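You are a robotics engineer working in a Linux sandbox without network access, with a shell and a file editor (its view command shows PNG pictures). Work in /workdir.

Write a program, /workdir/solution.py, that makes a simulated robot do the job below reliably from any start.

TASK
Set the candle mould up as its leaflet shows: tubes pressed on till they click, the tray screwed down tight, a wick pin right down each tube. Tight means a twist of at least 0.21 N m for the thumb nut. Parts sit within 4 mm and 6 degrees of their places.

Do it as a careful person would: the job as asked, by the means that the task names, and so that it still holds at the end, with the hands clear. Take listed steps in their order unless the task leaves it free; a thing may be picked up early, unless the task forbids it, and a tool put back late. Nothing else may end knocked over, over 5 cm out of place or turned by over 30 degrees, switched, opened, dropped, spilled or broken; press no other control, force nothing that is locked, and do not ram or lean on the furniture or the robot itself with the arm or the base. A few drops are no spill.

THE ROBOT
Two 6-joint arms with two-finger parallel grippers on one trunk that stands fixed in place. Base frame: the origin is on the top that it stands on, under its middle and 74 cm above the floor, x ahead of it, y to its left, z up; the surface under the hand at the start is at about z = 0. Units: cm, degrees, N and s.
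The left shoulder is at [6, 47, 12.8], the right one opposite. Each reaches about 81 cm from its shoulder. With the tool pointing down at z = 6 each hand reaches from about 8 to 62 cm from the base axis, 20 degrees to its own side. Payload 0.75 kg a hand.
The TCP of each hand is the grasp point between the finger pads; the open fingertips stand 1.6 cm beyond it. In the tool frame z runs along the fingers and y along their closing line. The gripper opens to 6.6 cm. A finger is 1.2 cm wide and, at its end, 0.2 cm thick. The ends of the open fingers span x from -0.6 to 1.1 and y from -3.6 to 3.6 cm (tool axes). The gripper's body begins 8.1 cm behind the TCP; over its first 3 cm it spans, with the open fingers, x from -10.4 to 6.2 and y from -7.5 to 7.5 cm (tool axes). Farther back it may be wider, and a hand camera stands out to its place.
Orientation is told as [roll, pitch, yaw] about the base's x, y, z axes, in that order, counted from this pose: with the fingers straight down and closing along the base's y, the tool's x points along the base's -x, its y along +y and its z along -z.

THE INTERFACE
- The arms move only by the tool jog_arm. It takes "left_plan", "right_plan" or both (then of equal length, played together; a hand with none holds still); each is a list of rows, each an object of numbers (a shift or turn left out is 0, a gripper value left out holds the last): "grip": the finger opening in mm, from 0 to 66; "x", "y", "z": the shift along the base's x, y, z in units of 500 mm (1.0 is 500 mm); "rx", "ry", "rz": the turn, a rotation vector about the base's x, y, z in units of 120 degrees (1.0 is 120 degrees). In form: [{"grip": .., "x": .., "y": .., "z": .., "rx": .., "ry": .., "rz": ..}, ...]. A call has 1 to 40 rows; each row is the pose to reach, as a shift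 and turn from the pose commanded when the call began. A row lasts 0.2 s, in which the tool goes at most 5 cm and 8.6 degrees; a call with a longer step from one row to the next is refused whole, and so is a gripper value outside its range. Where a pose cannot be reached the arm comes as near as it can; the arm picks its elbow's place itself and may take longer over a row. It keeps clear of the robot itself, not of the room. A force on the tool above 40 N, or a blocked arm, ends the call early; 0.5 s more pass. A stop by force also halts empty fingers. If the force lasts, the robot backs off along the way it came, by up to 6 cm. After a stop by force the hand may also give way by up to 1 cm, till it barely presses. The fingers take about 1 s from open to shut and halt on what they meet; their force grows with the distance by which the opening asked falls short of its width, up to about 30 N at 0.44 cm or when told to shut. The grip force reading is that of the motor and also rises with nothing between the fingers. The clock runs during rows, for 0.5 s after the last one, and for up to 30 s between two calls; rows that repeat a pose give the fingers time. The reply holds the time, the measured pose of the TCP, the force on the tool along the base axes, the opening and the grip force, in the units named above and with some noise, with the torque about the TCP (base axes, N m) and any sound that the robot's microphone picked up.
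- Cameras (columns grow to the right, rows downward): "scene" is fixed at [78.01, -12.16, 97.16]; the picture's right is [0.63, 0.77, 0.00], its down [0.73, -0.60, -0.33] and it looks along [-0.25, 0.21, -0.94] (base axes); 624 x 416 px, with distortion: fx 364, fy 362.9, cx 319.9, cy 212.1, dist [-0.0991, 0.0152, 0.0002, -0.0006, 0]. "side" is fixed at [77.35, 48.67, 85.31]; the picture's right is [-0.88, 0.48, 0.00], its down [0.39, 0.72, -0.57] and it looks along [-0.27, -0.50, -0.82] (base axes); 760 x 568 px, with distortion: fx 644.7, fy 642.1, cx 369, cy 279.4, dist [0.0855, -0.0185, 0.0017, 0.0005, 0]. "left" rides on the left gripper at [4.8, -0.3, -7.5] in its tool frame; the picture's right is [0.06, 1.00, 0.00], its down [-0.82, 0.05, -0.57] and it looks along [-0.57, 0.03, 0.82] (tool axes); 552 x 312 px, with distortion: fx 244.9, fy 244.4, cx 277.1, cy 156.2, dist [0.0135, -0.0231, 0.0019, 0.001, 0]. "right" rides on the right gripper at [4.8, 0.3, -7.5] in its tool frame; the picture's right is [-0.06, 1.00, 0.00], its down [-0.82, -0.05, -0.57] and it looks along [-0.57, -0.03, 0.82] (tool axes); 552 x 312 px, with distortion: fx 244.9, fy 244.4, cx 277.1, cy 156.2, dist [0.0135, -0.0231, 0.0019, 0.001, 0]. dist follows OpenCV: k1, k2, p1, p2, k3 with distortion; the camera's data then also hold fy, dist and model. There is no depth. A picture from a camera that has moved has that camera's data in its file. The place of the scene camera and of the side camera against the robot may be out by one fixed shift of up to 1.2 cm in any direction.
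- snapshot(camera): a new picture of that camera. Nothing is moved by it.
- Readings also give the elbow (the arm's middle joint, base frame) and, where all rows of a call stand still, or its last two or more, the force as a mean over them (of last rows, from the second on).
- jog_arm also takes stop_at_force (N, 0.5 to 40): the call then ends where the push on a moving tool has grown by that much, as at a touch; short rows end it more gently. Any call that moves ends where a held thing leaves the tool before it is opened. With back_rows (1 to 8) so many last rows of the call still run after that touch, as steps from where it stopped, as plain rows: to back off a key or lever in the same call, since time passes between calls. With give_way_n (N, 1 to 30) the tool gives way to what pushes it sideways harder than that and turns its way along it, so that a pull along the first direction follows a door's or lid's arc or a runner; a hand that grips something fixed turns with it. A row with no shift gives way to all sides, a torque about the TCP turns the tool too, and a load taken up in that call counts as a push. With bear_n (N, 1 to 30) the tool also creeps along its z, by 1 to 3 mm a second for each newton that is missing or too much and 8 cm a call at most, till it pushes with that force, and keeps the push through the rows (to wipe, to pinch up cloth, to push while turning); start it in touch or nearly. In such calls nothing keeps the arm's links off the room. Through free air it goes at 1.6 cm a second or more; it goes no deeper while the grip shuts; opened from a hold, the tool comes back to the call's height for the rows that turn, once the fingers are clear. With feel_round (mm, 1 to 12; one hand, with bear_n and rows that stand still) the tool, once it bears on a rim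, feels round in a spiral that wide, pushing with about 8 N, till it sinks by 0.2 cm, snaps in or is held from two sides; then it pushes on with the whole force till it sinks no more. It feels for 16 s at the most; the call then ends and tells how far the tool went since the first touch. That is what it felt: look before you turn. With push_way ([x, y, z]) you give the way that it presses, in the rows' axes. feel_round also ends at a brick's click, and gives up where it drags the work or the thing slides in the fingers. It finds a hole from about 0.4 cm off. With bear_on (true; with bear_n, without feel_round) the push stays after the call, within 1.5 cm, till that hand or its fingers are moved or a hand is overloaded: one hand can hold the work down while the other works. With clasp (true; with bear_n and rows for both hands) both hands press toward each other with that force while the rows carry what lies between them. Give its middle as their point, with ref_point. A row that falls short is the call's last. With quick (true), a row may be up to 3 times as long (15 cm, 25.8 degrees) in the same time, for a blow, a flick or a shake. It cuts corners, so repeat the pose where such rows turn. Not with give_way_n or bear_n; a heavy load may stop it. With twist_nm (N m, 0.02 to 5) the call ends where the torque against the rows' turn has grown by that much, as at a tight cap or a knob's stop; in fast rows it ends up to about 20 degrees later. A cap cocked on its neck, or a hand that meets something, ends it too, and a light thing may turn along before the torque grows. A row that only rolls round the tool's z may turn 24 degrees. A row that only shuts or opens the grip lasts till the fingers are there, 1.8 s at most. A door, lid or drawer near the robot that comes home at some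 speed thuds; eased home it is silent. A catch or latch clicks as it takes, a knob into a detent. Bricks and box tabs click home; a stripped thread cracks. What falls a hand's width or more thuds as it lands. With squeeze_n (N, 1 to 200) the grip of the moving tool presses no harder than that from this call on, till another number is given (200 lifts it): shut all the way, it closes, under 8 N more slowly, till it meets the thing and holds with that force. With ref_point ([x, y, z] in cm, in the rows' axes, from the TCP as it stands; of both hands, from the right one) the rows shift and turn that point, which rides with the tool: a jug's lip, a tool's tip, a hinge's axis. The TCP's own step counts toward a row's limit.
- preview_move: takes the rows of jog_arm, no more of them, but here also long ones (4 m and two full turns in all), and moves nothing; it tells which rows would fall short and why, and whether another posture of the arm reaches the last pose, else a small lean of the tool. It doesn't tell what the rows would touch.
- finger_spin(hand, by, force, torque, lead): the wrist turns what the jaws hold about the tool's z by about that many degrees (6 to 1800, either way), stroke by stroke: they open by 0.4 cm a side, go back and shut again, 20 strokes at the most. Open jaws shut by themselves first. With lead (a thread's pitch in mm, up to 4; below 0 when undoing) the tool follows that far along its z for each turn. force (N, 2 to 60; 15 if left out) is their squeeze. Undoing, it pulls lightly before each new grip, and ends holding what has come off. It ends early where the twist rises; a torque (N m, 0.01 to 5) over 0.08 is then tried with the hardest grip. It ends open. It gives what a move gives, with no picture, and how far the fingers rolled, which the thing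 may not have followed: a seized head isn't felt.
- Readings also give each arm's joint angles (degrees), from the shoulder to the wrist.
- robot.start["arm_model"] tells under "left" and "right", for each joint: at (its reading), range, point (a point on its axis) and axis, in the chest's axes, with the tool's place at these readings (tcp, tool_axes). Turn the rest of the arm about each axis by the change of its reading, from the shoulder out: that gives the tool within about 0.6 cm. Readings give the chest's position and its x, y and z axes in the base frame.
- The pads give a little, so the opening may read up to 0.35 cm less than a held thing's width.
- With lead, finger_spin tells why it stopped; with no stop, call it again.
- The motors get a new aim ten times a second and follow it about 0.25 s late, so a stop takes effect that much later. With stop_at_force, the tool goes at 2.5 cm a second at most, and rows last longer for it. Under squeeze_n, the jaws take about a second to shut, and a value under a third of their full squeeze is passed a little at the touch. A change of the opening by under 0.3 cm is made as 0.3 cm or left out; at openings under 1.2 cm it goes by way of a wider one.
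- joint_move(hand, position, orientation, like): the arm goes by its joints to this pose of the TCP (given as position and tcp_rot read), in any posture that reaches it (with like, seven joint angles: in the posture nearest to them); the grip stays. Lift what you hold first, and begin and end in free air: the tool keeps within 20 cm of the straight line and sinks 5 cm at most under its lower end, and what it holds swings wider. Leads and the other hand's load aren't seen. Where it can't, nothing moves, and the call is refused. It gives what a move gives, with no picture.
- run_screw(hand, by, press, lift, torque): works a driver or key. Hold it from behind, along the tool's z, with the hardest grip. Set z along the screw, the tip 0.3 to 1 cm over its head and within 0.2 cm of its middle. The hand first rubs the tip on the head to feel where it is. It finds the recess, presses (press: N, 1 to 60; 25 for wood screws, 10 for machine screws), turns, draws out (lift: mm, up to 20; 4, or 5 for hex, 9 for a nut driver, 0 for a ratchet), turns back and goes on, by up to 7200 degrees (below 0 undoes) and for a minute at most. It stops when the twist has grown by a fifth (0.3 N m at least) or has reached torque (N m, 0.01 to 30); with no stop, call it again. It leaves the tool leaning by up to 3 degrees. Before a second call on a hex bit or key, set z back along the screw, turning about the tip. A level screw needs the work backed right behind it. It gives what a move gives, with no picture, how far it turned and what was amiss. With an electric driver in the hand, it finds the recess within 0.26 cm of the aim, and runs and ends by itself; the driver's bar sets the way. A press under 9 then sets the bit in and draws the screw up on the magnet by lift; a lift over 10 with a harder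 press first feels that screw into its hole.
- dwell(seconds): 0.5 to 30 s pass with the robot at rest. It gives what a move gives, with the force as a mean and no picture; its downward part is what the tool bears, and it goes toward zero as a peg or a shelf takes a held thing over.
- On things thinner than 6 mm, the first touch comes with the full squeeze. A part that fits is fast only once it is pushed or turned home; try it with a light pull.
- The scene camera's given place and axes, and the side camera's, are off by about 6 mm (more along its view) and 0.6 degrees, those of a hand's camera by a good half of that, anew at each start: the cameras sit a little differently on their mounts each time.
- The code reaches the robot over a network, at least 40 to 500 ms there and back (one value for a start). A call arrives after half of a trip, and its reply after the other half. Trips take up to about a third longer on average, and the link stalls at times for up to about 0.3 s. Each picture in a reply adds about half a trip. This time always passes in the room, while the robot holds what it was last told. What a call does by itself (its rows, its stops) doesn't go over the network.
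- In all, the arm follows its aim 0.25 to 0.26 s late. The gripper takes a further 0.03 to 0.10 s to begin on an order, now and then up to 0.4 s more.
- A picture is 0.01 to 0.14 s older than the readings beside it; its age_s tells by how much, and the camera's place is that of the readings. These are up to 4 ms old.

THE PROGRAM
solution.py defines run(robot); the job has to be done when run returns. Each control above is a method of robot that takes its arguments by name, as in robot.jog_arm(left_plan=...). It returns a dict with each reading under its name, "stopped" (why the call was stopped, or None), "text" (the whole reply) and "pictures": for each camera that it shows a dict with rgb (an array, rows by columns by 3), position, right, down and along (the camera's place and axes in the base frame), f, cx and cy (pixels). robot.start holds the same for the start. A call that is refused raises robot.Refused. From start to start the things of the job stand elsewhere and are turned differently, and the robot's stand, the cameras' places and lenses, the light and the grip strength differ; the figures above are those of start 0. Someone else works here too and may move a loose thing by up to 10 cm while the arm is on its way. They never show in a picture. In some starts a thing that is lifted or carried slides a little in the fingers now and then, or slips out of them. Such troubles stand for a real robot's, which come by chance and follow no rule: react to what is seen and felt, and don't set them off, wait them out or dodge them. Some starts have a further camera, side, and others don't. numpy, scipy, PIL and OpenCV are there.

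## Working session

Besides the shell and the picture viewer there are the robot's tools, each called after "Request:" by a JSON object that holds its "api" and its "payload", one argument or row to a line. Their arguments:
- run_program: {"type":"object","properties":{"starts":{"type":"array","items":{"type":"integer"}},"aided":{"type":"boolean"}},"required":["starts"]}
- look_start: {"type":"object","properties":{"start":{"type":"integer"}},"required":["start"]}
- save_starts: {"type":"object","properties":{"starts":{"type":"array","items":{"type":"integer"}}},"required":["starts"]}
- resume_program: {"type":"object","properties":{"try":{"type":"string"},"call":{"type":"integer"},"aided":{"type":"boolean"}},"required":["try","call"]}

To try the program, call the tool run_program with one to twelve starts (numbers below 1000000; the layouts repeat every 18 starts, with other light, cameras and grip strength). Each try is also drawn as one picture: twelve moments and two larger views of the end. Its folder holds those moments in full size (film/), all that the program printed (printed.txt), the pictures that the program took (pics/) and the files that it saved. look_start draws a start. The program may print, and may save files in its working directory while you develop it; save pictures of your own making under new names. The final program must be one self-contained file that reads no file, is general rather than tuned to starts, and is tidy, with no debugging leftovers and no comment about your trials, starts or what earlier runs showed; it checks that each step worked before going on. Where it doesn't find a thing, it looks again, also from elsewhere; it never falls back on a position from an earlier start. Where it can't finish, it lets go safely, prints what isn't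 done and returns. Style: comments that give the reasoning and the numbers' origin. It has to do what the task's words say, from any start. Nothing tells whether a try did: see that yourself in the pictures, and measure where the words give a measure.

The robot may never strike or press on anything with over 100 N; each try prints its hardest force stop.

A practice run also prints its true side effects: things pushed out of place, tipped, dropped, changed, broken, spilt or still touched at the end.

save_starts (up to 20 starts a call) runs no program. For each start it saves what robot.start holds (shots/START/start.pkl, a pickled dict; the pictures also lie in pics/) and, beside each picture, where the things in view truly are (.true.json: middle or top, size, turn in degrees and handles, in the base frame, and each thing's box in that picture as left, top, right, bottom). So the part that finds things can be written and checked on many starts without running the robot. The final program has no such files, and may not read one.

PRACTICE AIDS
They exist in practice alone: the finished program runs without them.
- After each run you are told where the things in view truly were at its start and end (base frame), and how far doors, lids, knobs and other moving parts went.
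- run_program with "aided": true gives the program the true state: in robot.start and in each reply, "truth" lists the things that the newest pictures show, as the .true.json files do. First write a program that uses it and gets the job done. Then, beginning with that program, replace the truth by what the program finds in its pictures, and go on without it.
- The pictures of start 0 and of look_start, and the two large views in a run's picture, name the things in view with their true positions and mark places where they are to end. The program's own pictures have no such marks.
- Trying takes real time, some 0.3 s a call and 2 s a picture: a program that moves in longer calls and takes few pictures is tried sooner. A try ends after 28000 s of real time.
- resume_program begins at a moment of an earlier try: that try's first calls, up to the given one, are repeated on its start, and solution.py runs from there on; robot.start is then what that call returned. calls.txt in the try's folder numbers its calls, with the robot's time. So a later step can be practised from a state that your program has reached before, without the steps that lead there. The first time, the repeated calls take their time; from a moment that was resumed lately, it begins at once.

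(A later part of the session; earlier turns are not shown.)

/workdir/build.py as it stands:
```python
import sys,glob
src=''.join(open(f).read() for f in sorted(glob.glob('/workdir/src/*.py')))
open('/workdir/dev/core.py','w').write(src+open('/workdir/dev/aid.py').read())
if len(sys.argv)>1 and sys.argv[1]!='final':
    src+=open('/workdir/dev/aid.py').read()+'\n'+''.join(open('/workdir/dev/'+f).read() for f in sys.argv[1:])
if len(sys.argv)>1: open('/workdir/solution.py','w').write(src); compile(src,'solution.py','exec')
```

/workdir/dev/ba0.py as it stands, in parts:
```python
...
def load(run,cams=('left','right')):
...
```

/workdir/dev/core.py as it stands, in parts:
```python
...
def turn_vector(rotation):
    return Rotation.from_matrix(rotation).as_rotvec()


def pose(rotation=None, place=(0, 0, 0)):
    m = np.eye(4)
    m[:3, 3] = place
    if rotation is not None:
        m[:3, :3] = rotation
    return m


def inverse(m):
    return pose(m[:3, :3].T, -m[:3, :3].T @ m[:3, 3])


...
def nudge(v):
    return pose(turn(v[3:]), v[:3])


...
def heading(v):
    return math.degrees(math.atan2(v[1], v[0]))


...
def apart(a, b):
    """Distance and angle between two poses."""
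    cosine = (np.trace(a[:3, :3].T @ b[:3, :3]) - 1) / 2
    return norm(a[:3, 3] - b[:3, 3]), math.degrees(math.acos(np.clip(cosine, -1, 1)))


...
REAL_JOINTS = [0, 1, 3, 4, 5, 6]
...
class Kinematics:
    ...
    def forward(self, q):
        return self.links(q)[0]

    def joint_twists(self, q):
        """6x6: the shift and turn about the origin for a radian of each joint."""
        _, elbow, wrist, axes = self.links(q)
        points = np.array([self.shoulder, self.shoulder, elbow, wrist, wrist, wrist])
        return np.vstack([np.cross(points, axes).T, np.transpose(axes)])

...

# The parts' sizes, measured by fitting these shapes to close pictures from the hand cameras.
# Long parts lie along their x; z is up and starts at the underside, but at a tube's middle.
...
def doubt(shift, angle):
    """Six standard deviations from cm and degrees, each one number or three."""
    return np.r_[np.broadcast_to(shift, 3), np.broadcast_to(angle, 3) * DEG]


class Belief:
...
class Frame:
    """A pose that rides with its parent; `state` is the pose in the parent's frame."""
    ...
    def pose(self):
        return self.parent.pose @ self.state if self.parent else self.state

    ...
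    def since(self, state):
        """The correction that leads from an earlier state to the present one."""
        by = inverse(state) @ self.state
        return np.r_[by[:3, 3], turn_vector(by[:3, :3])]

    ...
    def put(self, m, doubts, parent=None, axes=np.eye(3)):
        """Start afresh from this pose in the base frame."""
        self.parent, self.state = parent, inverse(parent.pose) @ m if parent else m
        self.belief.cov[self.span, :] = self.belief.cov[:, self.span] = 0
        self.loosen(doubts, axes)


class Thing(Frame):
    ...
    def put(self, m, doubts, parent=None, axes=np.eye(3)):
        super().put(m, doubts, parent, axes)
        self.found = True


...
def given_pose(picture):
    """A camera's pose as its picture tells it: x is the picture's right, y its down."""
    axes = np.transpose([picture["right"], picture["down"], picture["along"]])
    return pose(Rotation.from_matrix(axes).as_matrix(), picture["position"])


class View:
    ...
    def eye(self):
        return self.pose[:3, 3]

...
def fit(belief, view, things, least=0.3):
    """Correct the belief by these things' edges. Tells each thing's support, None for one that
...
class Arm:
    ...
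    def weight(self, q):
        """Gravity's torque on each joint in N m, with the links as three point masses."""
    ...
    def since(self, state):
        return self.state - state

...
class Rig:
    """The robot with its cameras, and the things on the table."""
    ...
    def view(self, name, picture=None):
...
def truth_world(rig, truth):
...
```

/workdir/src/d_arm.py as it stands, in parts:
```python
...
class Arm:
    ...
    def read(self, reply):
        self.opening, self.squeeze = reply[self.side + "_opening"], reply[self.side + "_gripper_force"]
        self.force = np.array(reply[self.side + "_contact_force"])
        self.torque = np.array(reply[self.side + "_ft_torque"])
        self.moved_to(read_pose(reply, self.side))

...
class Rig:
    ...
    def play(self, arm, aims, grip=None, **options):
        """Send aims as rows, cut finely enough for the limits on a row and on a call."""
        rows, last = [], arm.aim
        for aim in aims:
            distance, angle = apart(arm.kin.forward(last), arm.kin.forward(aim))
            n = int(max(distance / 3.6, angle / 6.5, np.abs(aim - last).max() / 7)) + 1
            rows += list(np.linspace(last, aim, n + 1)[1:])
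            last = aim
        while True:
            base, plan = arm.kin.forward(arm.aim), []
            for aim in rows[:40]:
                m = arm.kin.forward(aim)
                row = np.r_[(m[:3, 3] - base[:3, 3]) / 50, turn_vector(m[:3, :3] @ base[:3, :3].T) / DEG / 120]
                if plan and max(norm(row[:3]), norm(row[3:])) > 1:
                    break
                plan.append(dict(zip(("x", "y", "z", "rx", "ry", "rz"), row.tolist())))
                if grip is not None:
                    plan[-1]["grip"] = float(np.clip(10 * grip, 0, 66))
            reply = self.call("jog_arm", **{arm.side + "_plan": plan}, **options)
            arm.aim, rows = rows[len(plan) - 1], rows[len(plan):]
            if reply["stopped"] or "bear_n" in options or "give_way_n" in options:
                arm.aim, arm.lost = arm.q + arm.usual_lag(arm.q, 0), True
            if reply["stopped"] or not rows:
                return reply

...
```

View /workdir/view/a.png

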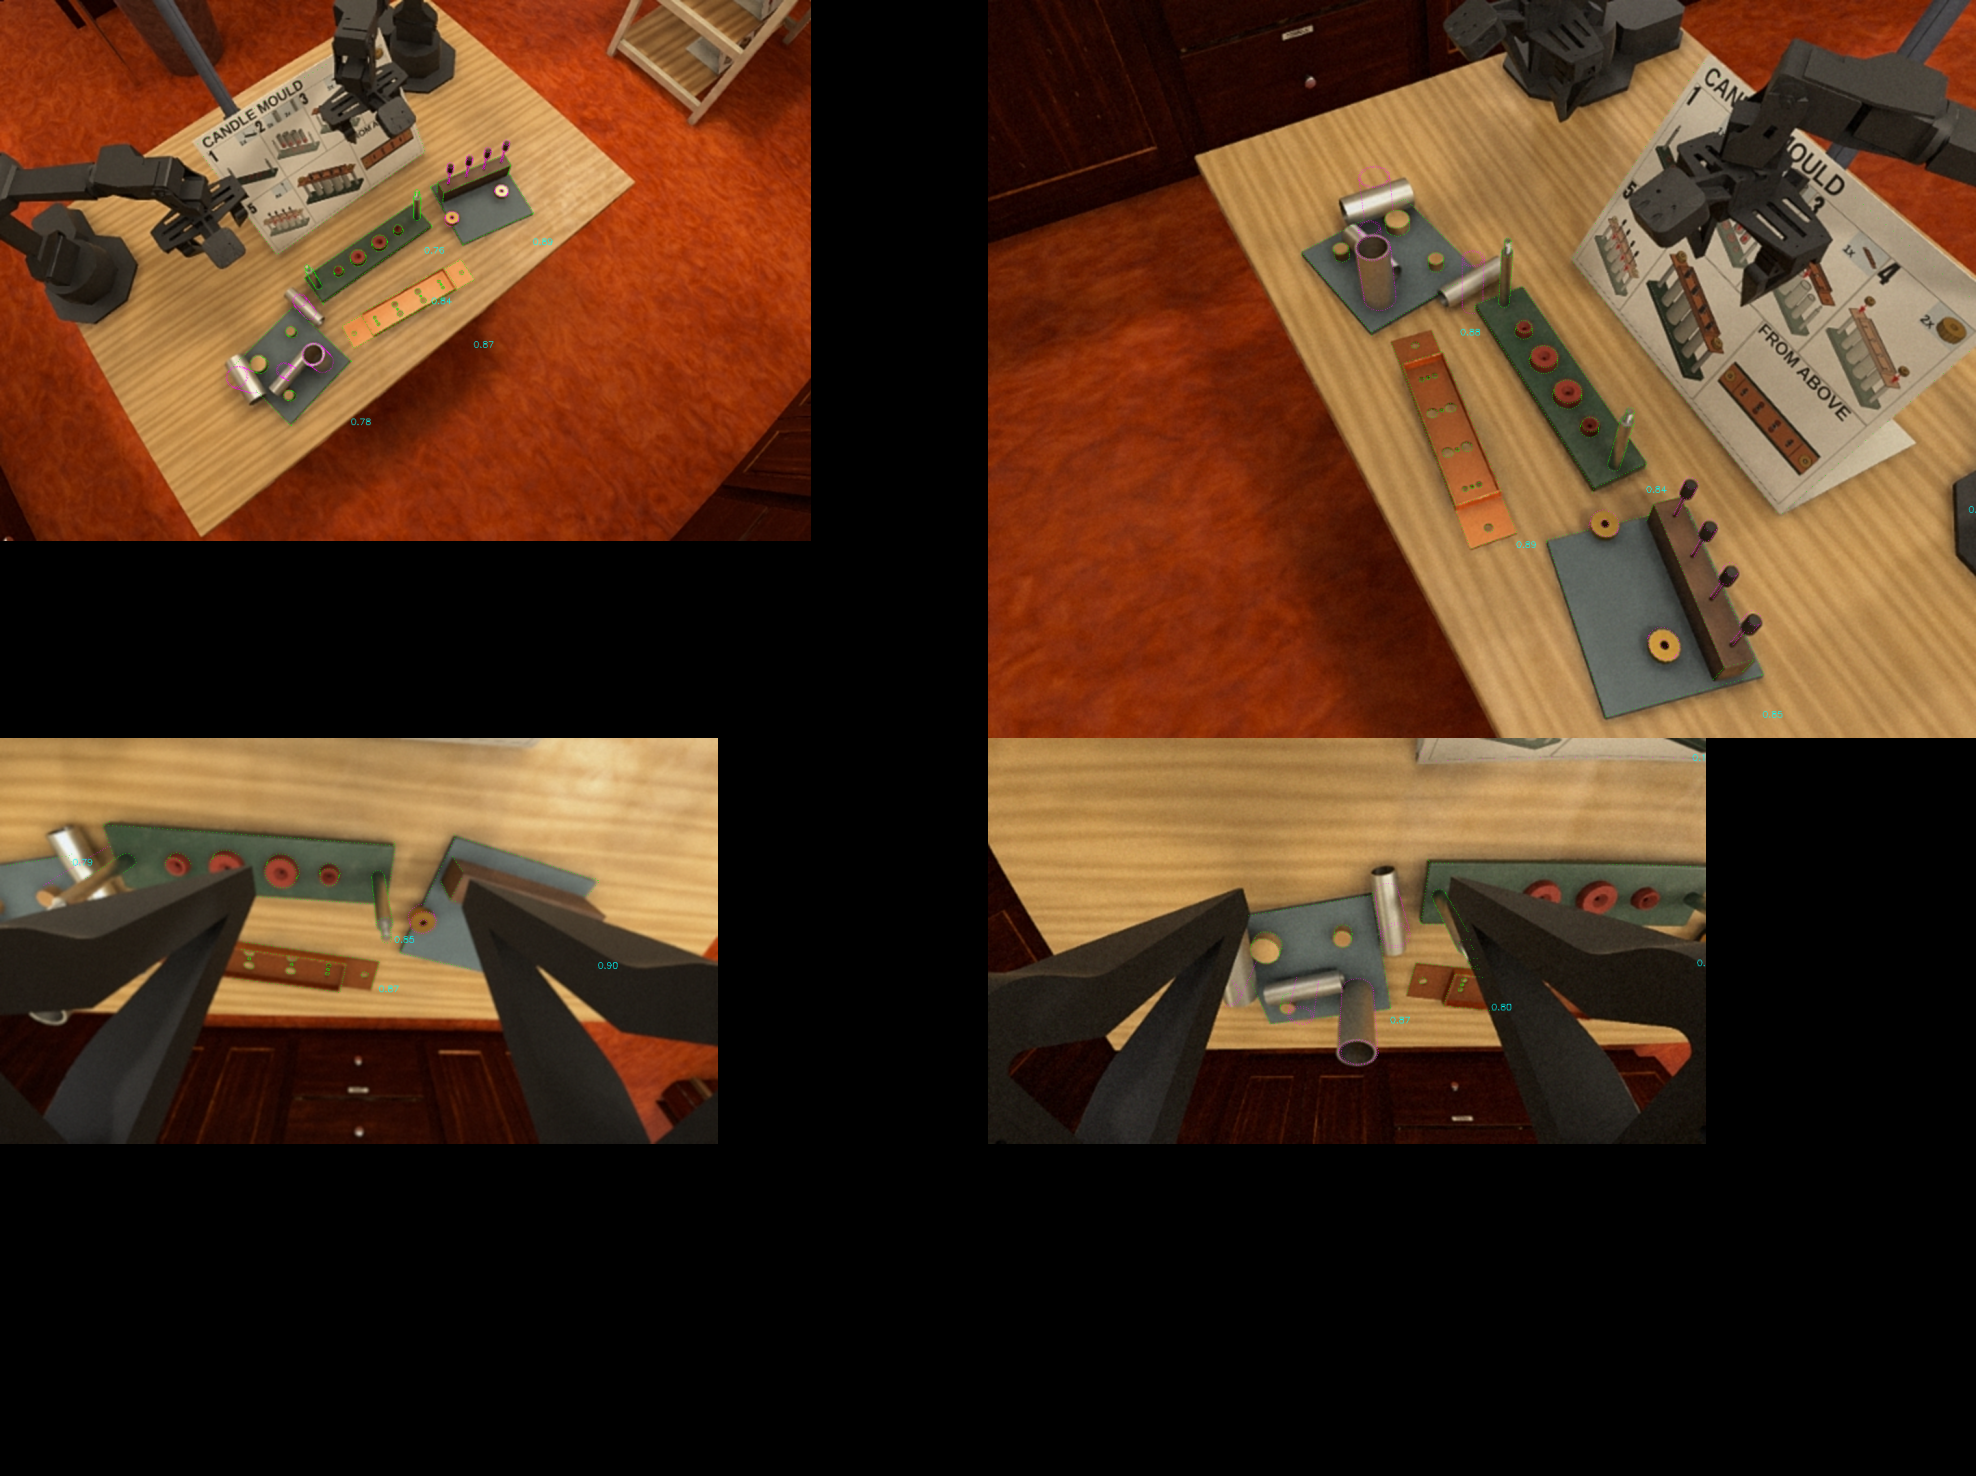

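Request:
{"api": "run_program", "payload": {
  "starts": [0,7,13],
  "aided": true
}}

```text
start 0: the program crashed; ended at 73 s after 37 calls; force stops 0; side effects: none; picture: runs/007_start0/film.png
truly, at the start (base frame, cm): candle mould foot middle [41.3, 5.1, 6.6], turned 88.0 degrees; pouring tray middle [55.4, 4.7, 0.8], turned 81.0 degrees; wick pin middle [41.2, 27.4, 6.9], turned 76.0 degrees; wick pin middle [42.3, 31.7, 6.9], turned 76.0 degrees; wick pin middle [43.3, 35.9, 6.9], turned 76.0 degrees; wick pin middle [44.4, 40.2, 6.9], turned 76.0 degrees; slim mould tube middle [52.3, -23.0, 2.3], turned 12.0 degrees; stout mould tube middle [54.3, -16.7, 5.7], turned 99.0 degrees; stout mould tube middle [48.0, -30.6, 3.0], turned 87.0 degrees; slim mould tube middle [42.7, -12.9, 1.4], turned 99.0 degrees; thumb nut middle [46.9, 23.8, 1.7], turned -101.0 degrees; thumb nut middle [48.9, 36.8, 1.7], turned -84.0 degrees; candle mould leaflet middle [19.3, 10.2, 13.3], turned 90.0 degrees; tube board middle [50.5, -21.9, 1.3], turned 99.0 degrees; wick pin board middle [47.2, 32.6, 2.7], turned 76.0 degrees
truly, at the end (base frame, cm): candle mould foot middle [41.3, 5.1, 6.6], turned 88.0 degrees; pouring tray middle [55.4, 4.7, 0.8], turned 81.0 degrees; wick pin middle [41.2, 27.4, 6.9], turned 76.0 degrees; wick pin middle [42.3, 31.7, 6.9], turned 76.0 degrees; wick pin middle [43.3, 35.9, 6.9], turned 76.0 degrees; wick pin middle [44.4, 40.2, 6.9], turned 76.0 degrees; slim mould tube middle [52.3, -23.0, 2.3], turned 12.0 degrees; stout mould tube middle [54.3, -16.7, 5.7], turned 99.0 degrees; stout mould tube middle [48.0, -30.6, 3.0], turned 87.0 degrees; slim mould tube middle [42.7, -12.9, 1.4], turned 99.0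 degrees; thumb nut middle [46.9, 23.8, 1.7], turned -101.0 degrees; thumb nut middle [48.9, 36.8, 1.7], turned -84.0 degrees; tube board middle [50.5, -21.9, 1.3], turned 99.0 degrees; wick pin board middle [47.2, 32.6, 2.7], turned 76.0 degrees
Traceback (most recent call last):
  File "solution.py", line 1068, in run
    try: rig.travel(a, q)
         ~~~~~~~~~~^^^^^^
  File "solution.py", line 1006, in travel
    if path and self.follow(arm, path, grip=grip)["stopped"]:
                ~~~~~~~~~~~^^^^^^^^^^^^^^^^^^^^^^
  File "solution.py", line 999, in follow
    return self.play(arm, aims, **options)
           ~~~~~~~~~^^^^^^^^^^^^^^^^^^^^^^
  File "solution.py", line 969, in play
    reply = self.call("jog_arm", **{arm.side + "_plan": plan}, **options)
  File "solution.py", line 859, in call
    reply = getattr(self.robot, name)(**arguments)
  File "solution.py", line 1020, in f
    r = getattr(s._r, name)(**k)
Refused: row 3 steps farther than a row can; nothing moved

start 7: the program crashed; ended at 13 s after 7 calls; force stops 0; side effects: none; picture: runs/007_start7/film.png
truly, at the start (base frame, cm): candle mould foot middle [46.0, -0.7, 6.6], turned 90.0 degrees; pouring tray middle [59.7, 1.6, 0.8], turned 77.0 degrees; wick pin middle [46.4, 21.6, 6.9], turned 87.0 degrees; wick pin middle [46.6, 26.0, 6.9], turned 87.0 degrees; wick pin middle [46.8, 30.4, 6.9], turned 87.0 degrees; wick pin middle [47.0, 34.8, 6.9], turned 87.0 degrees; slim mould tube middle [60.0, -33.7, 2.3], turned 159.0 degrees; stout mould tube middle [58.4, -26.5, 2.9], turned 110.0 degrees; stout mould tube middle [46.1, -35.8, 2.9], turned 93.0 degrees; slim mould tube middle [44.6, -27.0, 2.3], turned 99.0 degrees; thumb nut middle [62.0, 20.8, 0.8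], turned 160.0 degrees; thumb nut middle [51.2, 27.8, 1.7], turned -22.0 degrees; candle mould leaflet middle [24.9, -0.5, 13.3], turned 96.0 degrees; tube board middle [52.4, -27.5, 1.3], turned 92.0 degrees; wick pin board middle [51.2, 27.9, 2.7], turned 87.0 degrees
truly, at the end (base frame, cm): candle mould foot middle [46.0, -0.7, 6.6], turned 90.0 degrees; pouring tray middle [59.7, 1.6, 0.8], turned 77.0 degrees; wick pin middle [46.4, 21.6, 6.9], turned 87.0 degrees; wick pin middle [46.6, 26.0, 6.9], turned 87.0 degrees; wick pin middle [46.8, 30.4, 6.9], turned 87.0 degrees; wick pin middle [47.0, 34.8, 6.9], turned 87.0 degrees; slim mould tube middle [60.0, -33.7, 2.3], turned 159.0 degrees; stout mould tube middle [58.4, -26.5, 2.9], turned 110.0 degrees; stout mould tube middle [46.1, -35.8, 2.9], turned 93.0 degrees; slim mould tube middle [44.6, -27.0, 2.3], turned 99.0 degrees; thumb nut middle [62.0, 20.8, 0.8], turned 160.0 degrees; thumb nut middle [51.2, 27.8, 1.7], turned -22.0 degrees; tube board middle [52.4, -27.5, 1.3], turned 92.0 degrees; candle mould leaflet middle [24.9, -0.5, 13.3], turned 96.0 degrees
Traceback (most recent call last):
  File "solution.py", line 1068, in run
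    try: rig.travel(a, q)
         ~~~~~~~~~~^^^^^^
  File "solution.py", line 1006, in travel
    if path and self.follow(arm, path, grip=grip)["stopped"]:
                ~~~~~~~~~~~^^^^^^^^^^^^^^^^^^^^^^
  File "solution.py", line 999, in follow
    return self.play(arm, aims, **options)
           ~~~~~~~~~^^^^^^^^^^^^^^^^^^^^^^
  File "solution.py", line 969, in play
    reply = self.call("jog_arm", **{arm.side + "_plan": plan}, **options)
  File "solution.py", line 859, in call
    reply = getattr(self.robot, name)(**arguments)
  File "solution.py", line 1020, in f
    r = getattr(s._r, name)(**k)
Refused: row 3 steps farther than a row can; nothing moved

start 13: the program crashed; ended at 277 s after 137 calls; force stops 1, the hardest at 40 N; side effects: none; picture: runs/007_start13/film.png
truly, at the start (base frame, cm): candle mould foot middle [46.9, 5.3, 6.6], turned 90.0 degrees; pouring tray middle [59.1, 3.0, 0.8], turned -105.0 degrees; wick pin middle [46.3, 26.4, 6.9], turned 90.0 degrees; wick pin middle [46.3, 30.8, 6.9], turned 90.0 degrees; wick pin middle [46.3, 35.2, 6.9], turned 90.0 degrees; wick pin middle [46.3, 39.6, 6.9], turned 90.0 degrees; slim mould tube middle [53.3, -29.7, 2.3], turned -6.0 degrees; stout mould tube middle [59.0, -22.0, 2.9], turned 133.0 degrees; stout mould tube middle [30.2, -28.6, 2.1], turned -5.0 degrees; slim mould tube middle [43.3, -10.8, 1.4], turned -89.0 degrees; thumb nut middle [62.1, 28.7, 0.8], turned 15.0 degrees; thumb nut middle [57.0, 37.9, 1.7], turned 90.0 degrees; candle mould leaflet middle [26.8, 9.3, 13.3], turned 92.0 degrees; tube board middle [51.1, -23.6, 1.3], turned 96.0 degrees; wick pin board middle [50.9, 32.9, 2.7], turned 90.0 degrees
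truly, at the end (base frame, cm): candle mould foot middle [46.9, 5.3, 6.6], turned 90.0 degrees; pouring tray middle [59.1, 3.0, 0.8], turned -105.0 degrees; wick pin middle [46.3, 26.4, 6.9], turned 90.0 degrees; wick pin middle [46.3, 30.8, 6.9], turned 90.0 degrees; wick pin middle [46.3, 35.2, 6.9], turned 90.0 degrees; wick pin middle [46.3, 39.6, 6.9], turned 90.0 degrees; slim mould tube middle [53.3, -29.7, 2.3], turned -6.0 degrees; stout mould tube middle [59.0, -22.0, 2.9], turned 133.0 degrees; stout mould tube middle [30.2, -28.6, 2.1], turned -5.0 degrees; slim mould tube middle [43.3, -10.8, 1.4], turned -89.0 degrees; thumb nut middle [62.1, 28.7, 0.8], turned 15.0 degrees; thumb nut middle [57.0, 37.9, 1.7], turned 90.0 degrees; candle mould leaflet middle [26.8, 9.3, 13.3], turned 92.0 degrees; wick pin board middle [50.9, 32.9, 2.7], turned 90.0 degrees; tube board middle [51.1, -23.6, 1.3], turned 96.0 degrees
right 28 637 99.81666326522827
the left arm was stopped on its way
Traceback (most recent call last):
  File "solution.py", line 1068, in run
    try: rig.travel(a, q)
         ~~~~~~~~~~^^^^^^
  File "solution.py", line 1006, in travel
    if path and self.follow(arm, path, grip=grip)["stopped"]:
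                ~~~~~~~~~~~^^^^^^^^^^^^^^^^^^^^^^
  File "solution.py", line 999, in follow
    return self.play(arm, aims, **options)
           ~~~~~~~~~^^^^^^^^^^^^^^^^^^^^^^
  File "solution.py", line 969, in play
    reply = self.call("jog_arm", **{arm.side + "_plan": plan}, **options)
  File "solution.py", line 859, in call
    reply = getattr(self.robot, name)(**arguments)
  File "solution.py", line 1020, in f
    r = getattr(s._r, name)(**k)
Refused: row 2 steps farther than a row can; nothing moved
```

```bash
cd /workdir; python3 - <<'E'
s=open('/workdir/src/d_arm.py').read()
s=s.replace('''        rows, last = [], arm.aim
        for aim in aims:
            distance, angle = apart(arm.kin.forward(last), arm.kin.forward(aim))
            n = int(max(distance / 3.6, angle / 6.5, np.abs(aim - last).max() / 7)) + 1
            rows += list(np.linspace(last, aim, n + 1)[1:])
            last = aim
''','''        rows, last = [], arm.aim
        for aim in aims:
            for n in itertools.count(int(np.abs(aim - last).max() / 7) + 1):
                steps = np.linspace(last, aim, n + 1)
                poses = [arm.kin.forward(q) for q in steps]
                if (np.max([apart(a, b) for a, b in zip(poses, poses[1:])], 0) < (4, 8)).all():
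                    break
            rows, last = rows + list(steps[1:]), aim
''')
open('/workdir/src/d_arm.py','w').write(s)
E
python3 build.py q1.py; cd dev; python3 - <<'E'
from core import *
L=pickle.load(open('../runs/007_start13/log.pkl','rb'))
for i,l in enumerate(L):
    if l[2].get('stopped'):
        print(L[i-1][2]['text'][:400] if L[i-1][0]!='snapshot' else L[i-2][2]['text'][:330]); print(l[2]['text'][:700]); print(len(l[1]['left_plan']), l[3]['left'])
        print(l[1]['left_plan'][-1])
E
cat ../runs/007_start13/calls.txt | tail -5 | cut -c1-300
```

```text
time: 266.1
left_position: [57.63, 35.29, 19.47]
left_tcp_rot: [12.8, -8.7, -164.0]
left_contact_force: [5.8, -0.1, 8.4]
left_ft_torque: [0.01, 0.4, -0.13]
left_opening: 6.6
left_gripper_force: 0.0
left_joint angles: [7.1, 42.7, 0.0, 32.0, 15.9, 107.6, -151.4]
left_elbow: [30.5, 43.88, 30.8]
right_position: [36.45, -52.57, 39.11
time: 268.0
left_position: [57.31, 33.19, 19.21]
left_tcp_rot: [9.8, -12.8, -143.7]
left_contact_force: [-29.9, 4.6, -11.8]
left_ft_torque: [-0.19, -0.37, 0.1]
left_opening: 6.6
left_gripper_force: 0.1
left_joint angles: [9.2, 41.5, 0.0, 34.9, 16.5, 104.9, -129.3]
left_elbow: [30.01, 43.09, 31.29]
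right_position: [36.45, -52.57, 39.11]
right_tcp_rot: [-0.4, -35.1, -9.8]
right_contact_force: [-0.1, -0.2, 0.2]
right_ft_torque: [-0.05, 0.01, 0.01]
right_opening: 6.6
right_gripper_force: 0.0
right_joint angles: [-10.2, -25.5, 0.0, 89.8, -0.2, 80.6, -0.3]
right_elbow: [-1.39, -45.73, 42.41]
left joints allow a turn about the tool's z of: [40.0, -300.0]
chest position: [0.0, 0.03, 12.81]
chest axe
19 (array([   7.34,   41.91,   33.27,   15.82,  106.55, -151.55]), array([ 1., -1.,  1.,  1., -1.,  1.]), False)
{'x': -0.08707683149904526, 'y': -0.23103461587631316, 'z': 0.06698980853065699, 'rx': -0.020678986100745176, 'ry': 0.2766969259720078, 'rz': 0.9577535232410254}
132 268.0 s jog_arm
133 268.8 s joint_move
134 273.1 s jog_arm
135 276.8 s jog_arm
136 276.9 s snapshot
```

Request:
{"api": "run_program", "payload": {
  "starts": [0,7],
  "aided": true
}}

```text
start 0: the program ran to its end; ended at 290 s after 145 calls; force stops 0; side effects: none; picture: runs/008_start0/film.png
truly, at the start (base frame, cm): candle mould foot middle [41.3, 5.1, 6.6], turned 88.0 degrees; pouring tray middle [55.4, 4.7, 0.8], turned 81.0 degrees; wick pin middle [41.2, 27.4, 6.9], turned 76.0 degrees; wick pin middle [42.3, 31.7, 6.9], turned 76.0 degrees; wick pin middle [43.3, 35.9, 6.9], turned 76.0 degrees; wick pin middle [44.4, 40.2, 6.9], turned 76.0 degrees; slim mould tube middle [52.3, -23.0, 2.3], turned 12.0 degrees; stout mould tube middle [54.3, -16.7, 5.7], turned 99.0 degrees; stout mould tube middle [48.0, -30.6, 3.0], turned 87.0 degrees; slim mould tube middle [42.7, -12.9, 1.4], turned 99.0 degrees; thumb nut middle [46.9, 23.8, 1.7], turned -101.0 degrees; thumb nut middle [48.9, 36.8, 1.7], turned -84.0 degrees; candle mould leaflet middle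 [19.3, 10.2, 13.3], turned 90.0 degrees; tube board middle [50.5, -21.9, 1.3], turned 99.0 degrees; wick pin board middle [47.2, 32.6, 2.7], turned 76.0 degrees
truly, at the end (base frame, cm): candle mould foot middle [41.3, 5.1, 6.6], turned 88.0 degrees; pouring tray middle [55.4, 4.7, 0.8], turned 81.0 degrees; wick pin middle [41.2, 27.4, 6.9], turned 76.0 degrees; wick pin middle [42.3, 31.7, 6.9], turned 76.0 degrees; wick pin middle [43.3, 35.9, 6.9], turned 76.0 degrees; wick pin middle [44.4, 40.2, 6.9], turned 76.0 degrees; slim mould tube middle [52.3, -23.0, 2.3], turned 12.0 degrees; stout mould tube middle [54.3, -16.7, 5.7], turned 99.0 degrees; stout mould tube middle [48.0, -30.6, 3.0], turned 87.0 degrees; slim mould tube middle [42.7, -12.9, 1.4], turned 99.0 degrees; thumb nut middle [46.9, 23.8, 1.7], turned -101.0 degrees; thumb nut middle [48.9, 36.8, 1.7], turned -84.0 degrees; candle mould leaflet middle [19.3, 10.2, 13.3], turned 90.0 degrees; wick pin board middle [47.2, 32.6, 2.7], turned 76.0 degrees; tube board middle [50.5, -21.9, 1.3], turned 99.0 degrees
right 28 207 105.02809119224548
left 28 250 98.94699215888977

start 7: the program ran to its end; ended at 355 s after 159 calls; force stops 0; side effects: none; picture: runs/008_start7/film.png
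truly, at the start (base frame, cm): candle mould foot middle [46.0, -0.7, 6.6], turned 90.0 degrees; pouring tray middle [59.7, 1.6, 0.8], turned 77.0 degrees; wick pin middle [46.4, 21.6, 6.9], turned 87.0 degrees; wick pin middle [46.6, 26.0, 6.9], turned 87.0 degrees; wick pin middle [46.8, 30.4, 6.9], turned 87.0 degrees; wick pin middle [47.0, 34.8, 6.9], turned 87.0 degrees; slim mould tube middle [60.0, -33.7, 2.3], turned 159.0 degrees; stout mould tube middle [58.4, -26.5, 2.9], turned 110.0 degrees; stout mould tube middle [46.1, -35.8, 2.9], turned 93.0 degrees; slim mould tube middle [44.6, -27.0, 2.3], turned 99.0 degrees; thumb nut middle [62.0, 20.8, 0.8], turned 160.0 degrees; thumb nut middle [51.2, 27.8, 1.7], turned -22.0 degrees; candle mould leaflet middle [24.9, -0.5, 13.3], turned 96.0 degrees; tube board middle [52.4, -27.5, 1.3], turned 92.0 degrees; wick pin board middle [51.2, 27.9, 2.7], turned 87.0 degrees
truly, at the end (base frame, cm): candle mould foot middle [46.0, -0.7, 6.6], turned 90.0 degrees; pouring tray middle [59.7, 1.6, 0.8], turned 77.0 degrees; wick pin middle [46.4, 21.6, 6.9], turned 87.0 degrees; wick pin middle [46.6, 26.0, 6.9], turned 87.0 degrees; wick pin middle [46.8, 30.4, 6.9], turned 87.0 degrees; wick pin middle [47.0, 34.8, 6.9], turned 87.0 degrees; slim mould tube middle [60.0, -33.7, 2.3], turned 159.0 degrees; stout mould tube middle [58.4, -26.5, 2.9], turned 110.0 degrees; stout mould tube middle [46.1, -35.8, 2.9], turned 93.0 degrees; slim mould tube middle [44.6, -27.0, 2.3], turned 99.0 degrees; thumb nut middle [62.0, 20.8, 0.8], turned 160.0 degrees; thumb nut middle [51.2, 27.8, 1.7], turned -22.0 degrees; candle mould leaflet middle [24.9, -0.5, 13.3], turned 96.0 degrees; wick pin board middle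 [51.2, 27.9, 2.7], turned 87.0 degrees; tube board middle [52.4, -27.5, 1.3], turned 92.0 degrees
right 28 351 126.46641969680786
left 28 338 118.99268126487732
```

```bash
cd /workdir/dev; cat > t5.py <<'E'
from core import *
import sys
class R: pass
rows=[]
for run in sys.argv[1:]:
    L=pickle.load(open(f'../runs/{run}/log.pkl','rb')); r=R(); r.start=L[0][2]; rig=Rig(r); last=None
    for l in L[1:]:
        if l[0]=='snapshot':
            h=l[1]['camera']; a=rig.arms[h]; a.read(last[2]); aim,way,lost=l[3][h]
            if lost: continue
            tw=a.kin.joint_twists(a.q); p=a.kin.forward(a.q)[:3,3]
            tau=tw[:3].T@a.force/100+tw[3:].T@(a.torque+np.cross(p,a.force)/100)
            rows.append((a.q-aim,way,a.weight(a.q),tau,a.q,np.full(6,h=='left')))
        else:
            last=l
            if l[2]['stopped']: print(l[2]['stopped'],[l[2][k[:-5]+'_joint angles'] for k in l[1] if 'plan' in k])
    d=np.array(rows); rows=[]; print(run,len(d))
    for j in range(6):
        e,w,g,t=d[:,0,j],d[:,1,j],d[:,2,j],d[:,3,j]
        A=np.c_[np.ones(len(e)),w,g,w*np.abs(g)][:,:2 if j in(0,5) else 4]; x=np.linalg.lstsq(A,e,rcond=None)[0]; y=np.linalg.lstsq(A,t,rcond=None)[0]
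        print(j,'lag',np.round(x,3).tolist(),'res %.3f'%(e-A@x).std(),'tau',y,'res %.2f'%(t-A@y).std(),'k %.2f'%np.polyfit(e,t,1)[0],'g %.1f..%.1f'%(g.min(),g.max()))
E
python3 t5.py 007_start13 008_start0 008_start7
```

```text
stopped in row 5 (left hand): the force on the tool passed its limit at 40 N (the readings are from after the stop); the commanded pose is now the measured one [[9.2, 41.5, 0.0, 34.9, 16.5, 104.9, -129.3]]
007_start13 54
0 lag [-0.01, -0.165] res 0.109 tau [-0.06 -0.11] res 1.04 k 0.22 g 0.0..0.0
1 lag [0.31, -0.892, 0.137, -0.033] res 0.217 tau [-0.63 -3.37  0.09  0.47] res 2.02 k -0.45 g 3.9..10.3
2 lag [-2.477, -0.121, 0.643, -0.08] res 0.391 tau [17.63 -8.1  -3.99  0.8 ] res 2.64 k 5.94 g 3.5..4.5
3 lag [0.076, -0.146, 0.786, -0.303] res 0.149 tau [ 0.01 -0.02 -0.82 -0.24] res 0.31 k -0.19 g -0.4..0.3
4 lag [0.121, -0.299, -0.029, 0.318] res 0.258 tau [ 1.09 -0.03 -4.22  8.65] res 3.65 k -2.13 g -0.1..0.3
5 lag [-0.031, -0.36] res 0.188 tau [-0.01 -0.02] res 0.05 k 0.04 g -0.0..0.0
008_start0 56
0 lag [0.008, -0.165] res 0.104 tau [-0.18 -0.37] res 0.91 k 1.64 g 0.0..0.0
1 lag [0.036, -0.445, 0.165, -0.092] res 0.178 tau [-0.68 -2.21  0.11  0.29] res 2.02 k -0.02 g 2.3..10.3
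2 lag [-2.341, 2.273, 0.615, -0.63] res 0.398 tau [ 1.89  9.45 -0.42 -3.23] res 1.81 k 6.23 g 3.4..4.5
3 lag [0.011, -0.15, 0.627, -0.345] res 0.186 tau [-0.   -0.13 -0.86  0.23] res 0.30 k -0.19 g -0.5..0.3
4 lag [0.043, -0.244, 0.428, -0.068] res 0.289 tau [ 0.04  0.84 -1.59  2.22] res 3.19 k -4.17 g -0.4..0.4
5 lag [0.016, -0.325] res 0.226 tau [ 0.   -0.01] res 0.04 k 0.03 g -0.0..0.0
008_start7 56
0 lag [0.017, -0.133] res 0.113 tau [-0.08  0.11] res 1.36 k -1.31 g 0.0..0.0
1 lag [0.104, -0.35, 0.155, -0.095] res 0.396 tau [-3.46 -4.3   0.39  0.5 ] res 1.85 k -0.09 g 4.4..10.3
2 lag [-2.43, -0.692, 0.646, 0.028] res 0.580 tau [ 0.55  7.16  0.05 -2.76] res 1.37 k 3.57 g 3.7..4.5
3 lag [-0.009, -0.127, 0.629, -0.272] res 0.148 tau [-0.07 -0.11 -0.43  0.55] res 0.27 k -0.22 g -0.5..0.4
4 lag [0.117, -0.392, 0.073, 0.29] res 0.354 tau [0.25 2.4  2.63 1.75] res 2.78 k -3.31 g -0.3..0.4
5 lag [-0.046, -0.266] res 0.232 tau [ 0.   -0.01] res 0.04 k 0.04 g -0.0..0.0
```

```bash
cd /workdir/dev; cat > t6.py <<'E'
from core import *
import sys
class R: pass
Arm.SLACK=np.full(6,.5)
for run in sys.argv[1:]:
    L=pickle.load(open(f'../runs/{run}/log.pkl','rb')); r=R(); r.start=L[0][2]; rig=Rig(r); W=truth_world(rig,r.start['truth'])
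    G=W['foot']+W['tube board']+W['pin board']+W['tray']; views=[]; sup=[]
    for c in r.start['pictures']: fit(rig.belief,rig.view(c,r.start['pictures'][c]),G)
    for l in L[1:]:
        if l[0]=='snapshot':
            h=l[1]['camera']; v=rig.view(h,l[2]['pictures'][h]); vd=fit(rig.belief,v,G); sup.append(max(x or 0 for x in vd.values()))
            views.append((h,v,rig.arms[h].q.copy(),l[3][h],given_pose(l[2]['pictures'][h])))
        else:
            for a in rig.arms.values(): a.read(l[2])
    print(run,np.round(sup,1)); 
    for h,a in rig.arms.items(): print(h,a.state[:6],rig.cameras[h].since(rig.mounts[h])*[1,1,1,57,57,57])
    rig.belief.cov[:]=0; cam=Frame(rig.belief,np.eye(4),np.zeros(6)); out=[]
    for h,v,q,aim,given in views:
        cam.put(v.pose,doubt(1,2)); v.camera=cam; vd=fit(rig.belief,v,G)
        out.append(dict(h=h,q=q,aim=aim,pose=cam.pose.copy(),cov=rig.belief.cov[cam.span,cam.span].copy(),given=given,mount=rig.mounts[h],sup=max(x or 0 for x in vd.values())))
    pickle.dump((out,{k:x for k,x in r.start.items() if k!='pictures'},{k:W[k][0].pose for k in ('foot','tube board','pin board','tray')}),open(run+'.cal','wb'))
E
python3 t6.py 007_start13 008_start0 008_start7
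cat > t7.py <<'E'
from core import *
from scipy.optimize import least_squares
def err(a,b): d=inverse(a)@b; return np.r_[d[:3,3],turn_vector(d[:3,:3])]
for run in ('007_start13','008_start0','008_start7'):
  out,start,_=pickle.load(open(run+'.cal','rb'))
  for h in ('left','right'):
    a=Arm(Belief(),h,start); D=[o for o in out if o['h']==h and o['sup']>.6]
    Wt=[np.linalg.inv(np.linalg.cholesky(o['cov']+np.diag(doubt(.04,.08)**2))) for o in D]; g=np.array([a.weight(o['q']) for o in D])
    for name in ('off','off+sag','off+sag+lash','off+sag+gain','all+base'):
        def res(x,raw=False):
            r=[]
            for o,w,gg in zip(D,Wt,g):
                q=o['q']+x[:6]
                if name!='off': q=q+x[12:18]*gg
                if 'lash' in name or 'all' in name: q=q+x[18:24]*o['aim'][1]
                if 'gain' in name or 'all' in name: q=q+x[24:30]*(o['q']-[30,20,60,0,70,0])/100
                m=a.kin.forward(q)@o['mount']@nudge(x[6:12])
                if 'base' in name: m=pose(None,a.kin.shoulder)@nudge(x[30:36])@pose(None,-a.kin.shoulder)@m
                e=err(o['pose'],m); r.append(e if raw else w@e)
            return np.array(r) if raw else np.r_[np.concatenate(r),x/np.r_[[3]*6,doubt(.4,.4),[2]*6,[1]*6,[2]*6,doubt(1,1)]]
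        s=least_squares(res,np.zeros(36),loss='soft_l1',f_scale=2,x_scale='jac'); x=s.x; e=res(x,True)
        print(run[-3:],h,name,len(D),'chi %.2f'%np.sqrt(np.mean(s.fun[:-36]**2)),np.sqrt((e**2).mean(0))*[1,1,1,57,57,57])
        if name in('all+base',): print('   off',x[:6],'mount',x[6:12]*[1,1,1,57,57,57],'sag',x[12:18],'\n   lash',x[18:24],'gain',x[24:30],'base',x[30:]*[1,1,1,57,57,57])
E
python3 t7.py
```

```text
007_start13 [1.  1.  0.9 0.9 0.9 0.9 0.9 1.  0.9 0.9 1.  1.  0.9 0.9 1.  0.9 0.9 0.9 0.9 0.9 1.  0.9 1.  1.  0.9 1.  1.  0.9 1.  0.9 1.  1.  0.9 0.9 0.9 0.9 0.9 0.9 0.9
 0.9 1.  0.9 0.9 0.9 0.9 0.9 1.  0.9 0.9 0.9 0.9 1.  1.  0.9]
left [ 0.4   0.46 -0.29 -1.02  0.32  2.11] [ 0.26  0.23 -0.13  0.02  0.23 -0.11]
right [ 0.21 -0.32  0.75 -0.12 -1.28 -2.5 ] [ 0.3  -0.14 -0.8  -0.05  0.27 -0.12]
008_start0 [0.8 0.9 0.9 1.  0.9 0.9 0.9 0.9 0.9 0.9 0.9 0.9 0.9 1.  1.  0.9 0.9 1.  1.  1.  0.9 1.  0.9 0.9 0.9 0.9 0.9 1.  1.  0.9 0.9 0.9 0.9 1.  0.9 0.8 0.8 0.9 0.9
 0.8 1.  0.9 0.9 1.  0.8 0.9 0.8 0.9 0.9 0.8 0.9 0.9 0.9 1.  0.9 1. ]
left [ 0.63  0.14 -0.24 -1.5  -0.26 -0.14] [ 0.06  0.03 -0.06 -0.21  0.07  0.05]
right [-0.86  0.29 -0.39  1.72  1.37 -1.63] [ 0.07 -0.16 -0.44 -0.1  -0.15 -0.28]
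008_start7 [1.  1.  0.9 0.9 0.8 0.9 0.9 1.  0.9 0.9 1.  0.9 1.  0.9 0.9 0.9 0.8 1.  0.9 0.9 0.9 0.9 0.9 1.  0.9 0.9 0.9 0.9 0.8 0.9 0.9 0.9 0.8 0.8 0.8 0.9 0.9 0.9 0.9
 1.  1.  0.9 0.9 0.9 1.  0.9 0.9 0.9 0.9 1.  0.8 1.  0.9 0.9 0.8 0.9]
left [ 0.18 -3.23  3.95  1.21 -4.58 -0.5 ] [ 0.24 -0.72  0.76  0.17  0.09  0.08]
right [ 0.16  0.04  0.27 -0.89 -0.57 -2.52] [-0.04 -0.11  0.28 -0.32 -0.27 -0.39]
t13 left off 26 chi 1.42 [0.09 0.12 0.1  0.19 0.16 0.1 ]
t13 left off+sag 26 chi 1.20 [0.08 0.1  0.08 0.15 0.17 0.09]
t13 left off+sag+lash 26 chi 1.17 [0.08 0.1  0.08 0.16 0.16 0.08]
t13 left off+sag+gain 26 chi 1.15 [0.07 0.09 0.08 0.15 0.16 0.09]
t13 left all+base 26 chi 0.92 [0.06 0.08 0.06 0.16 0.13 0.07]
   off [ 0.46 -0.35 -0.83 -0.89  0.54  2.43] mount [ 0.24  0.27 -0.12  0.06  0.13  0.02] sag [ 0.    0.06  0.25 -0.85 -0.48 -2.57] 
   lash [ 0.01  0.    0.01 -0.01  0.   -0.05] gain [ 0.25 -0.18  0.21 -0.53  0.43  0.04] base [ 0.39 -0.01 -0.27  0.03 -0.41 -0.05]
t13 right off 28 chi 1.50 [0.13 0.12 0.06 0.23 0.24 0.15]
t13 right off+sag 28 chi 1.41 [0.12 0.11 0.06 0.21 0.23 0.14]
t13 right off+sag+lash 28 chi 1.38 [0.12 0.11 0.06 0.21 0.22 0.13]
t13 right off+sag+gain 28 chi 1.33 [0.11 0.11 0.06 0.2  0.23 0.13]
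t13 right all+base 28 chi 1.08 [0.09 0.1  0.05 0.17 0.16 0.12]
   off [ 0.01  1.26 -1.26 -0.11 -0.89 -2.8 ] mount [ 0.4  -0.04 -0.94 -0.07  0.18  0.03] sag [-0.   -0.11  0.28 -0.2  -0.41 -4.19] 
   lash [ 0.   -0.   -0.03 -0.01 -0.01 -0.  ] gain [0.21 1.2  0.39 0.22 0.51 0.04] base [-0.21  0.04 -0.27  0.21 -0.36  0.  ]
rt0 left off 28 chi 1.26 [0.1  0.09 0.07 0.19 0.2  0.13]
rt0 left off+sag 28 chi 1.18 [0.1  0.09 0.07 0.17 0.18 0.11]
rt0 left off+sag+lash 28 chi 1.18 [0.1  0.09 0.07 0.17 0.19 0.1 ]
rt0 left off+sag+gain 28 chi 1.12 [0.09 0.08 0.07 0.17 0.18 0.11]
rt0 left all+base 28 chi 1.07 [0.1  0.07 0.06 0.15 0.18 0.1 ]
   off [ 0.49  0.53 -1.61 -1.52 -0.14 -0.23] mount [ 0.    0.14 -0.17 -0.25  0.01  0.01] sag [-0.   -0.08  0.34 -0.42  0.   -2.53] 
   lash [-0.01  0.   -0.01 -0.03 -0.02 -0.05] gain [ 0.23  1.38  0.27 -0.04  0.48 -0.  ] base [ 0.08 -0.14 -0.26  0.05  0.   -0.05]
rt0 right off 28 chi 1.32 [0.12 0.12 0.07 0.24 0.2  0.14]
rt0 right off+sag 28 chi 1.24 [0.11 0.12 0.07 0.21 0.19 0.14]
rt0 right off+sag+lash 28 chi 1.22 [0.11 0.12 0.06 0.2  0.19 0.14]
rt0 right off+sag+gain 28 chi 1.21 [0.11 0.12 0.06 0.2  0.19 0.15]
rt0 right all+base 28 chi 1.09 [0.1  0.11 0.05 0.19 0.17 0.15]
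   off [-0.63 -0.02 -1.35  1.63  1.74 -1.54] mount [ 0.13 -0.06 -0.63 -0.17 -0.21 -0.19] sag [ 0.   -0.01  0.19 -0.68 -0.75 -1.12] 
   lash [ 0.01  0.02 -0.   -0.02  0.   -0.01] gain [0.17 0.57 0.37 0.01 0.26 0.03] base [ 0.19  0.   -0.4  -0.1   0.17 -0.07]
rt7 left off 28 chi 4.70 [0.35 0.37 0.27 0.31 0.37 0.36]
rt7 left off+sag 28 chi 4.36 [0.34 0.37 0.24 0.35 0.3  0.24]
rt7 left off+sag+lash 28 chi 4.18 [0.32 0.36 0.22 0.36 0.29 0.25]
rt7 left off+sag+gain 28 chi 3.23 [0.25 0.24 0.15 0.36 0.34 0.34]
rt7 left all+base 28 chi 1.34 [0.1  0.09 0.12 0.16 0.19 0.09]
   off [-0.1  -1.22  1.42  1.26 -3.69 -0.65] mount [ 0.1  -0.33  0.22  0.15 -0.01 -0.01] sag [ 0.    0.12 -0.33  0.27  0.3  -0.95] 
   lash [ 0.01  0.01  0.01 -0.   -0.02 -0.02] gain [ 0.22 -0.92 -0.17  0.1   0.33  0.04] base [-1.04  0.4  -0.38 -0.15 -0.12  0.01]
rt7 right off 28 chi 1.73 [0.15 0.16 0.07 0.38 0.37 0.13]
rt7 right off+sag 28 chi 1.62 [0.14 0.16 0.08 0.34 0.32 0.12]
rt7 right off+sag+lash 28 chi 1.60 [0.14 0.16 0.07 0.34 0.32 0.12]
rt7 right off+sag+gain 28 chi 1.44 [0.13 0.14 0.07 0.32 0.3  0.12]
rt7 right all+base 28 chi 1.27 [0.11 0.14 0.06 0.32 0.26 0.12]
   off [ 0.23  1.24 -1.88 -1.22  0.07 -2.49] mount [ 0.02 -0.03  0.31 -0.46 -0.26 -0.24] sag [-0.   -0.2   0.44  0.22 -1.11 -6.34] 
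   lash [ 0.01 -0.01  0.02  0.01  0.02 -0.02] gain [0.45 2.41 0.32 0.49 0.24 0.1 ] base [ 0.1   0.07 -0.41  0.18  0.12  0.03]
```

```bash
cd /workdir/dev; python3 - <<'E'
from core import *
for s in (0,7,13,3,5):
    st=pickle.load(open(f'../shots/{s}/start.pkl','rb'))
    for h in ('left','right'):
        a=Arm(Belief(),h,st); print(s,h,a.kin.shoulder,st['chest position'],st['arm_model'][h]['point'][0],a.q-np.array(st[h+'_joint angles'])[REAL_JOINTS])
L=pickle.load(open('../runs/008_start7/log.pkl','rb'))
for h in ('left','right'):
    a=Arm(Belief(),h,L[0][2]); d=[];c=[]
    for l in L:
        if 'left_position' in l[2]: a.read(l[2]); d.append(a.q-np.array(l[2][h+'_joint angles'])[REAL_JOINTS]); c.append(l[2]['chest position'])
    print(np.mean(d,0),np.std(d,0),np.mean(c,0),np.std(c,0))
print(L[0][2]['arm_model']['left'])
out,start,ob=pickle.load(open('008_start7.cal','rb')); print({k:(m[:3,3],heading(m[:3,0])) for k,m in ob.items()})
E
```

```text
0 left [ 6.   47.   12.79] [-0.0, -0.0, 12.79] [6.0, 47.0, -4.8] [ 0.    0.01 -0.02 -0.05 -0.04  0.07]
0 right [  6.   -47.    12.79] [-0.0, -0.0, 12.79] [6.0, -47.0, -4.8] [ 0.02  0.06 -0.07 -0.08  0.03  0.01]
7 left [ 6.01 47.01 12.79] [0.01, 0.01, 12.79] [6.0, 47.0, -4.8] [ 0.03 -0.12  0.12  0.03 -0.16  0.04]
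7 right [  6.01 -46.99  12.79] [0.01, 0.01, 12.79] [6.0, -47.0, -4.8] [-0.05  0.03  0.01 -0.06  0.02  0.03]
13 left [ 6.   47.03 12.81] [0.0, 0.03, 12.81] [6.0, 47.0, -4.8] [ 0.01  0.03 -0.03 -0.06  0.01  0.1 ]
13 right [  6.   -46.97  12.81] [0.0, 0.03, 12.81] [6.0, -47.0, -4.8] [-0.    0.01 -0.02  0.02 -0.01  0.  ]
3 left [ 6.02 46.98 12.79] [0.02, -0.02, 12.79] [6.0, 47.0, -4.8] [ 0.04 -0.09  0.05 -0.05 -0.05  0.13]
3 right [  6.02 -47.02  12.79] [0.02, -0.02, 12.79] [6.0, -47.0, -4.8] [ 0.06 -0.02 -0.07 -0.07  0.    0.15]
5 left [ 5.99 46.99 12.81] [-0.01, -0.01, 12.81] [6.0, 47.0, -4.8] [ 0.01 -0.    0.04  0.   -0.09  0.11]
5 right [  5.99 -47.01  12.81] [-0.01, -0.01, 12.81] [6.0, -47.0, -4.8] [-0.01  0.03 -0.03  0.01 -0.02  0.07]
[ 0.02 -0.02 -0.01  0.   -0.03  0.05] [0.04 0.04 0.07 0.06 0.07 0.07] [ 0.01  0.01 12.79] [0. 0. 0.]
[-0.05 -0.03  0.02  0.04 -0.03 -0.  ] [0.08 0.04 0.07 0.09 0.07 0.08] [ 0.01  0.01 12.79] [0. 0. 0.]
{'at': [55.01, 37.57, 0.0, 30.35, 0.03, 112.25, 54.88], 'range': [[-175.0, 175.0], [-104.0, 70.0], [0.0, 0.0], [2.0, 178.0], [-175.0, 175.0], [-105.0, 126.0], [-175.0, 175.0]], 'point': [[6.0, 47.0, -4.8], [6.0, 47.0, 0.0], [6.0, 47.0, 0.0], [19.2, 28.15, 20.15], [29.82, 12.96, 27.67], [35.14, 5.37, 31.43], [35.11, 5.4, 20.95]], 'axis': [[0.0, 0.0, -1.0], [0.8193, 0.5734, 0.0], [0.0, 0.0, 0.0], [0.8193, 0.5734, 0.0], [-0.5314, 0.7592, -0.3759], [0.8194, 0.5733, -0.0005], [0.0022, -0.0022, 1.0]], 'slides': [False, False, False, False, False, False, False], 'tcp': [35.1, 5.42, 11.45], 'tool_axes': [[-1.0, 0.0016, 0.0014], [0.0017, 1.0, 0.0022], [-0.0014, 0.0022, -1.0]]}
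{'foot': (array([46.08, -0.79,  0.03]), 89.82318973279294), 'tube board': (array([ 52.37, -27.68,  -0.02]), 91.84404735570396), 'pin board': (array([51.42, 27.9 , -0.  ]), 87.04788940592705), 'tray': (array([59.86,  1.49, -0.01]), 76.84277743453889)}
```

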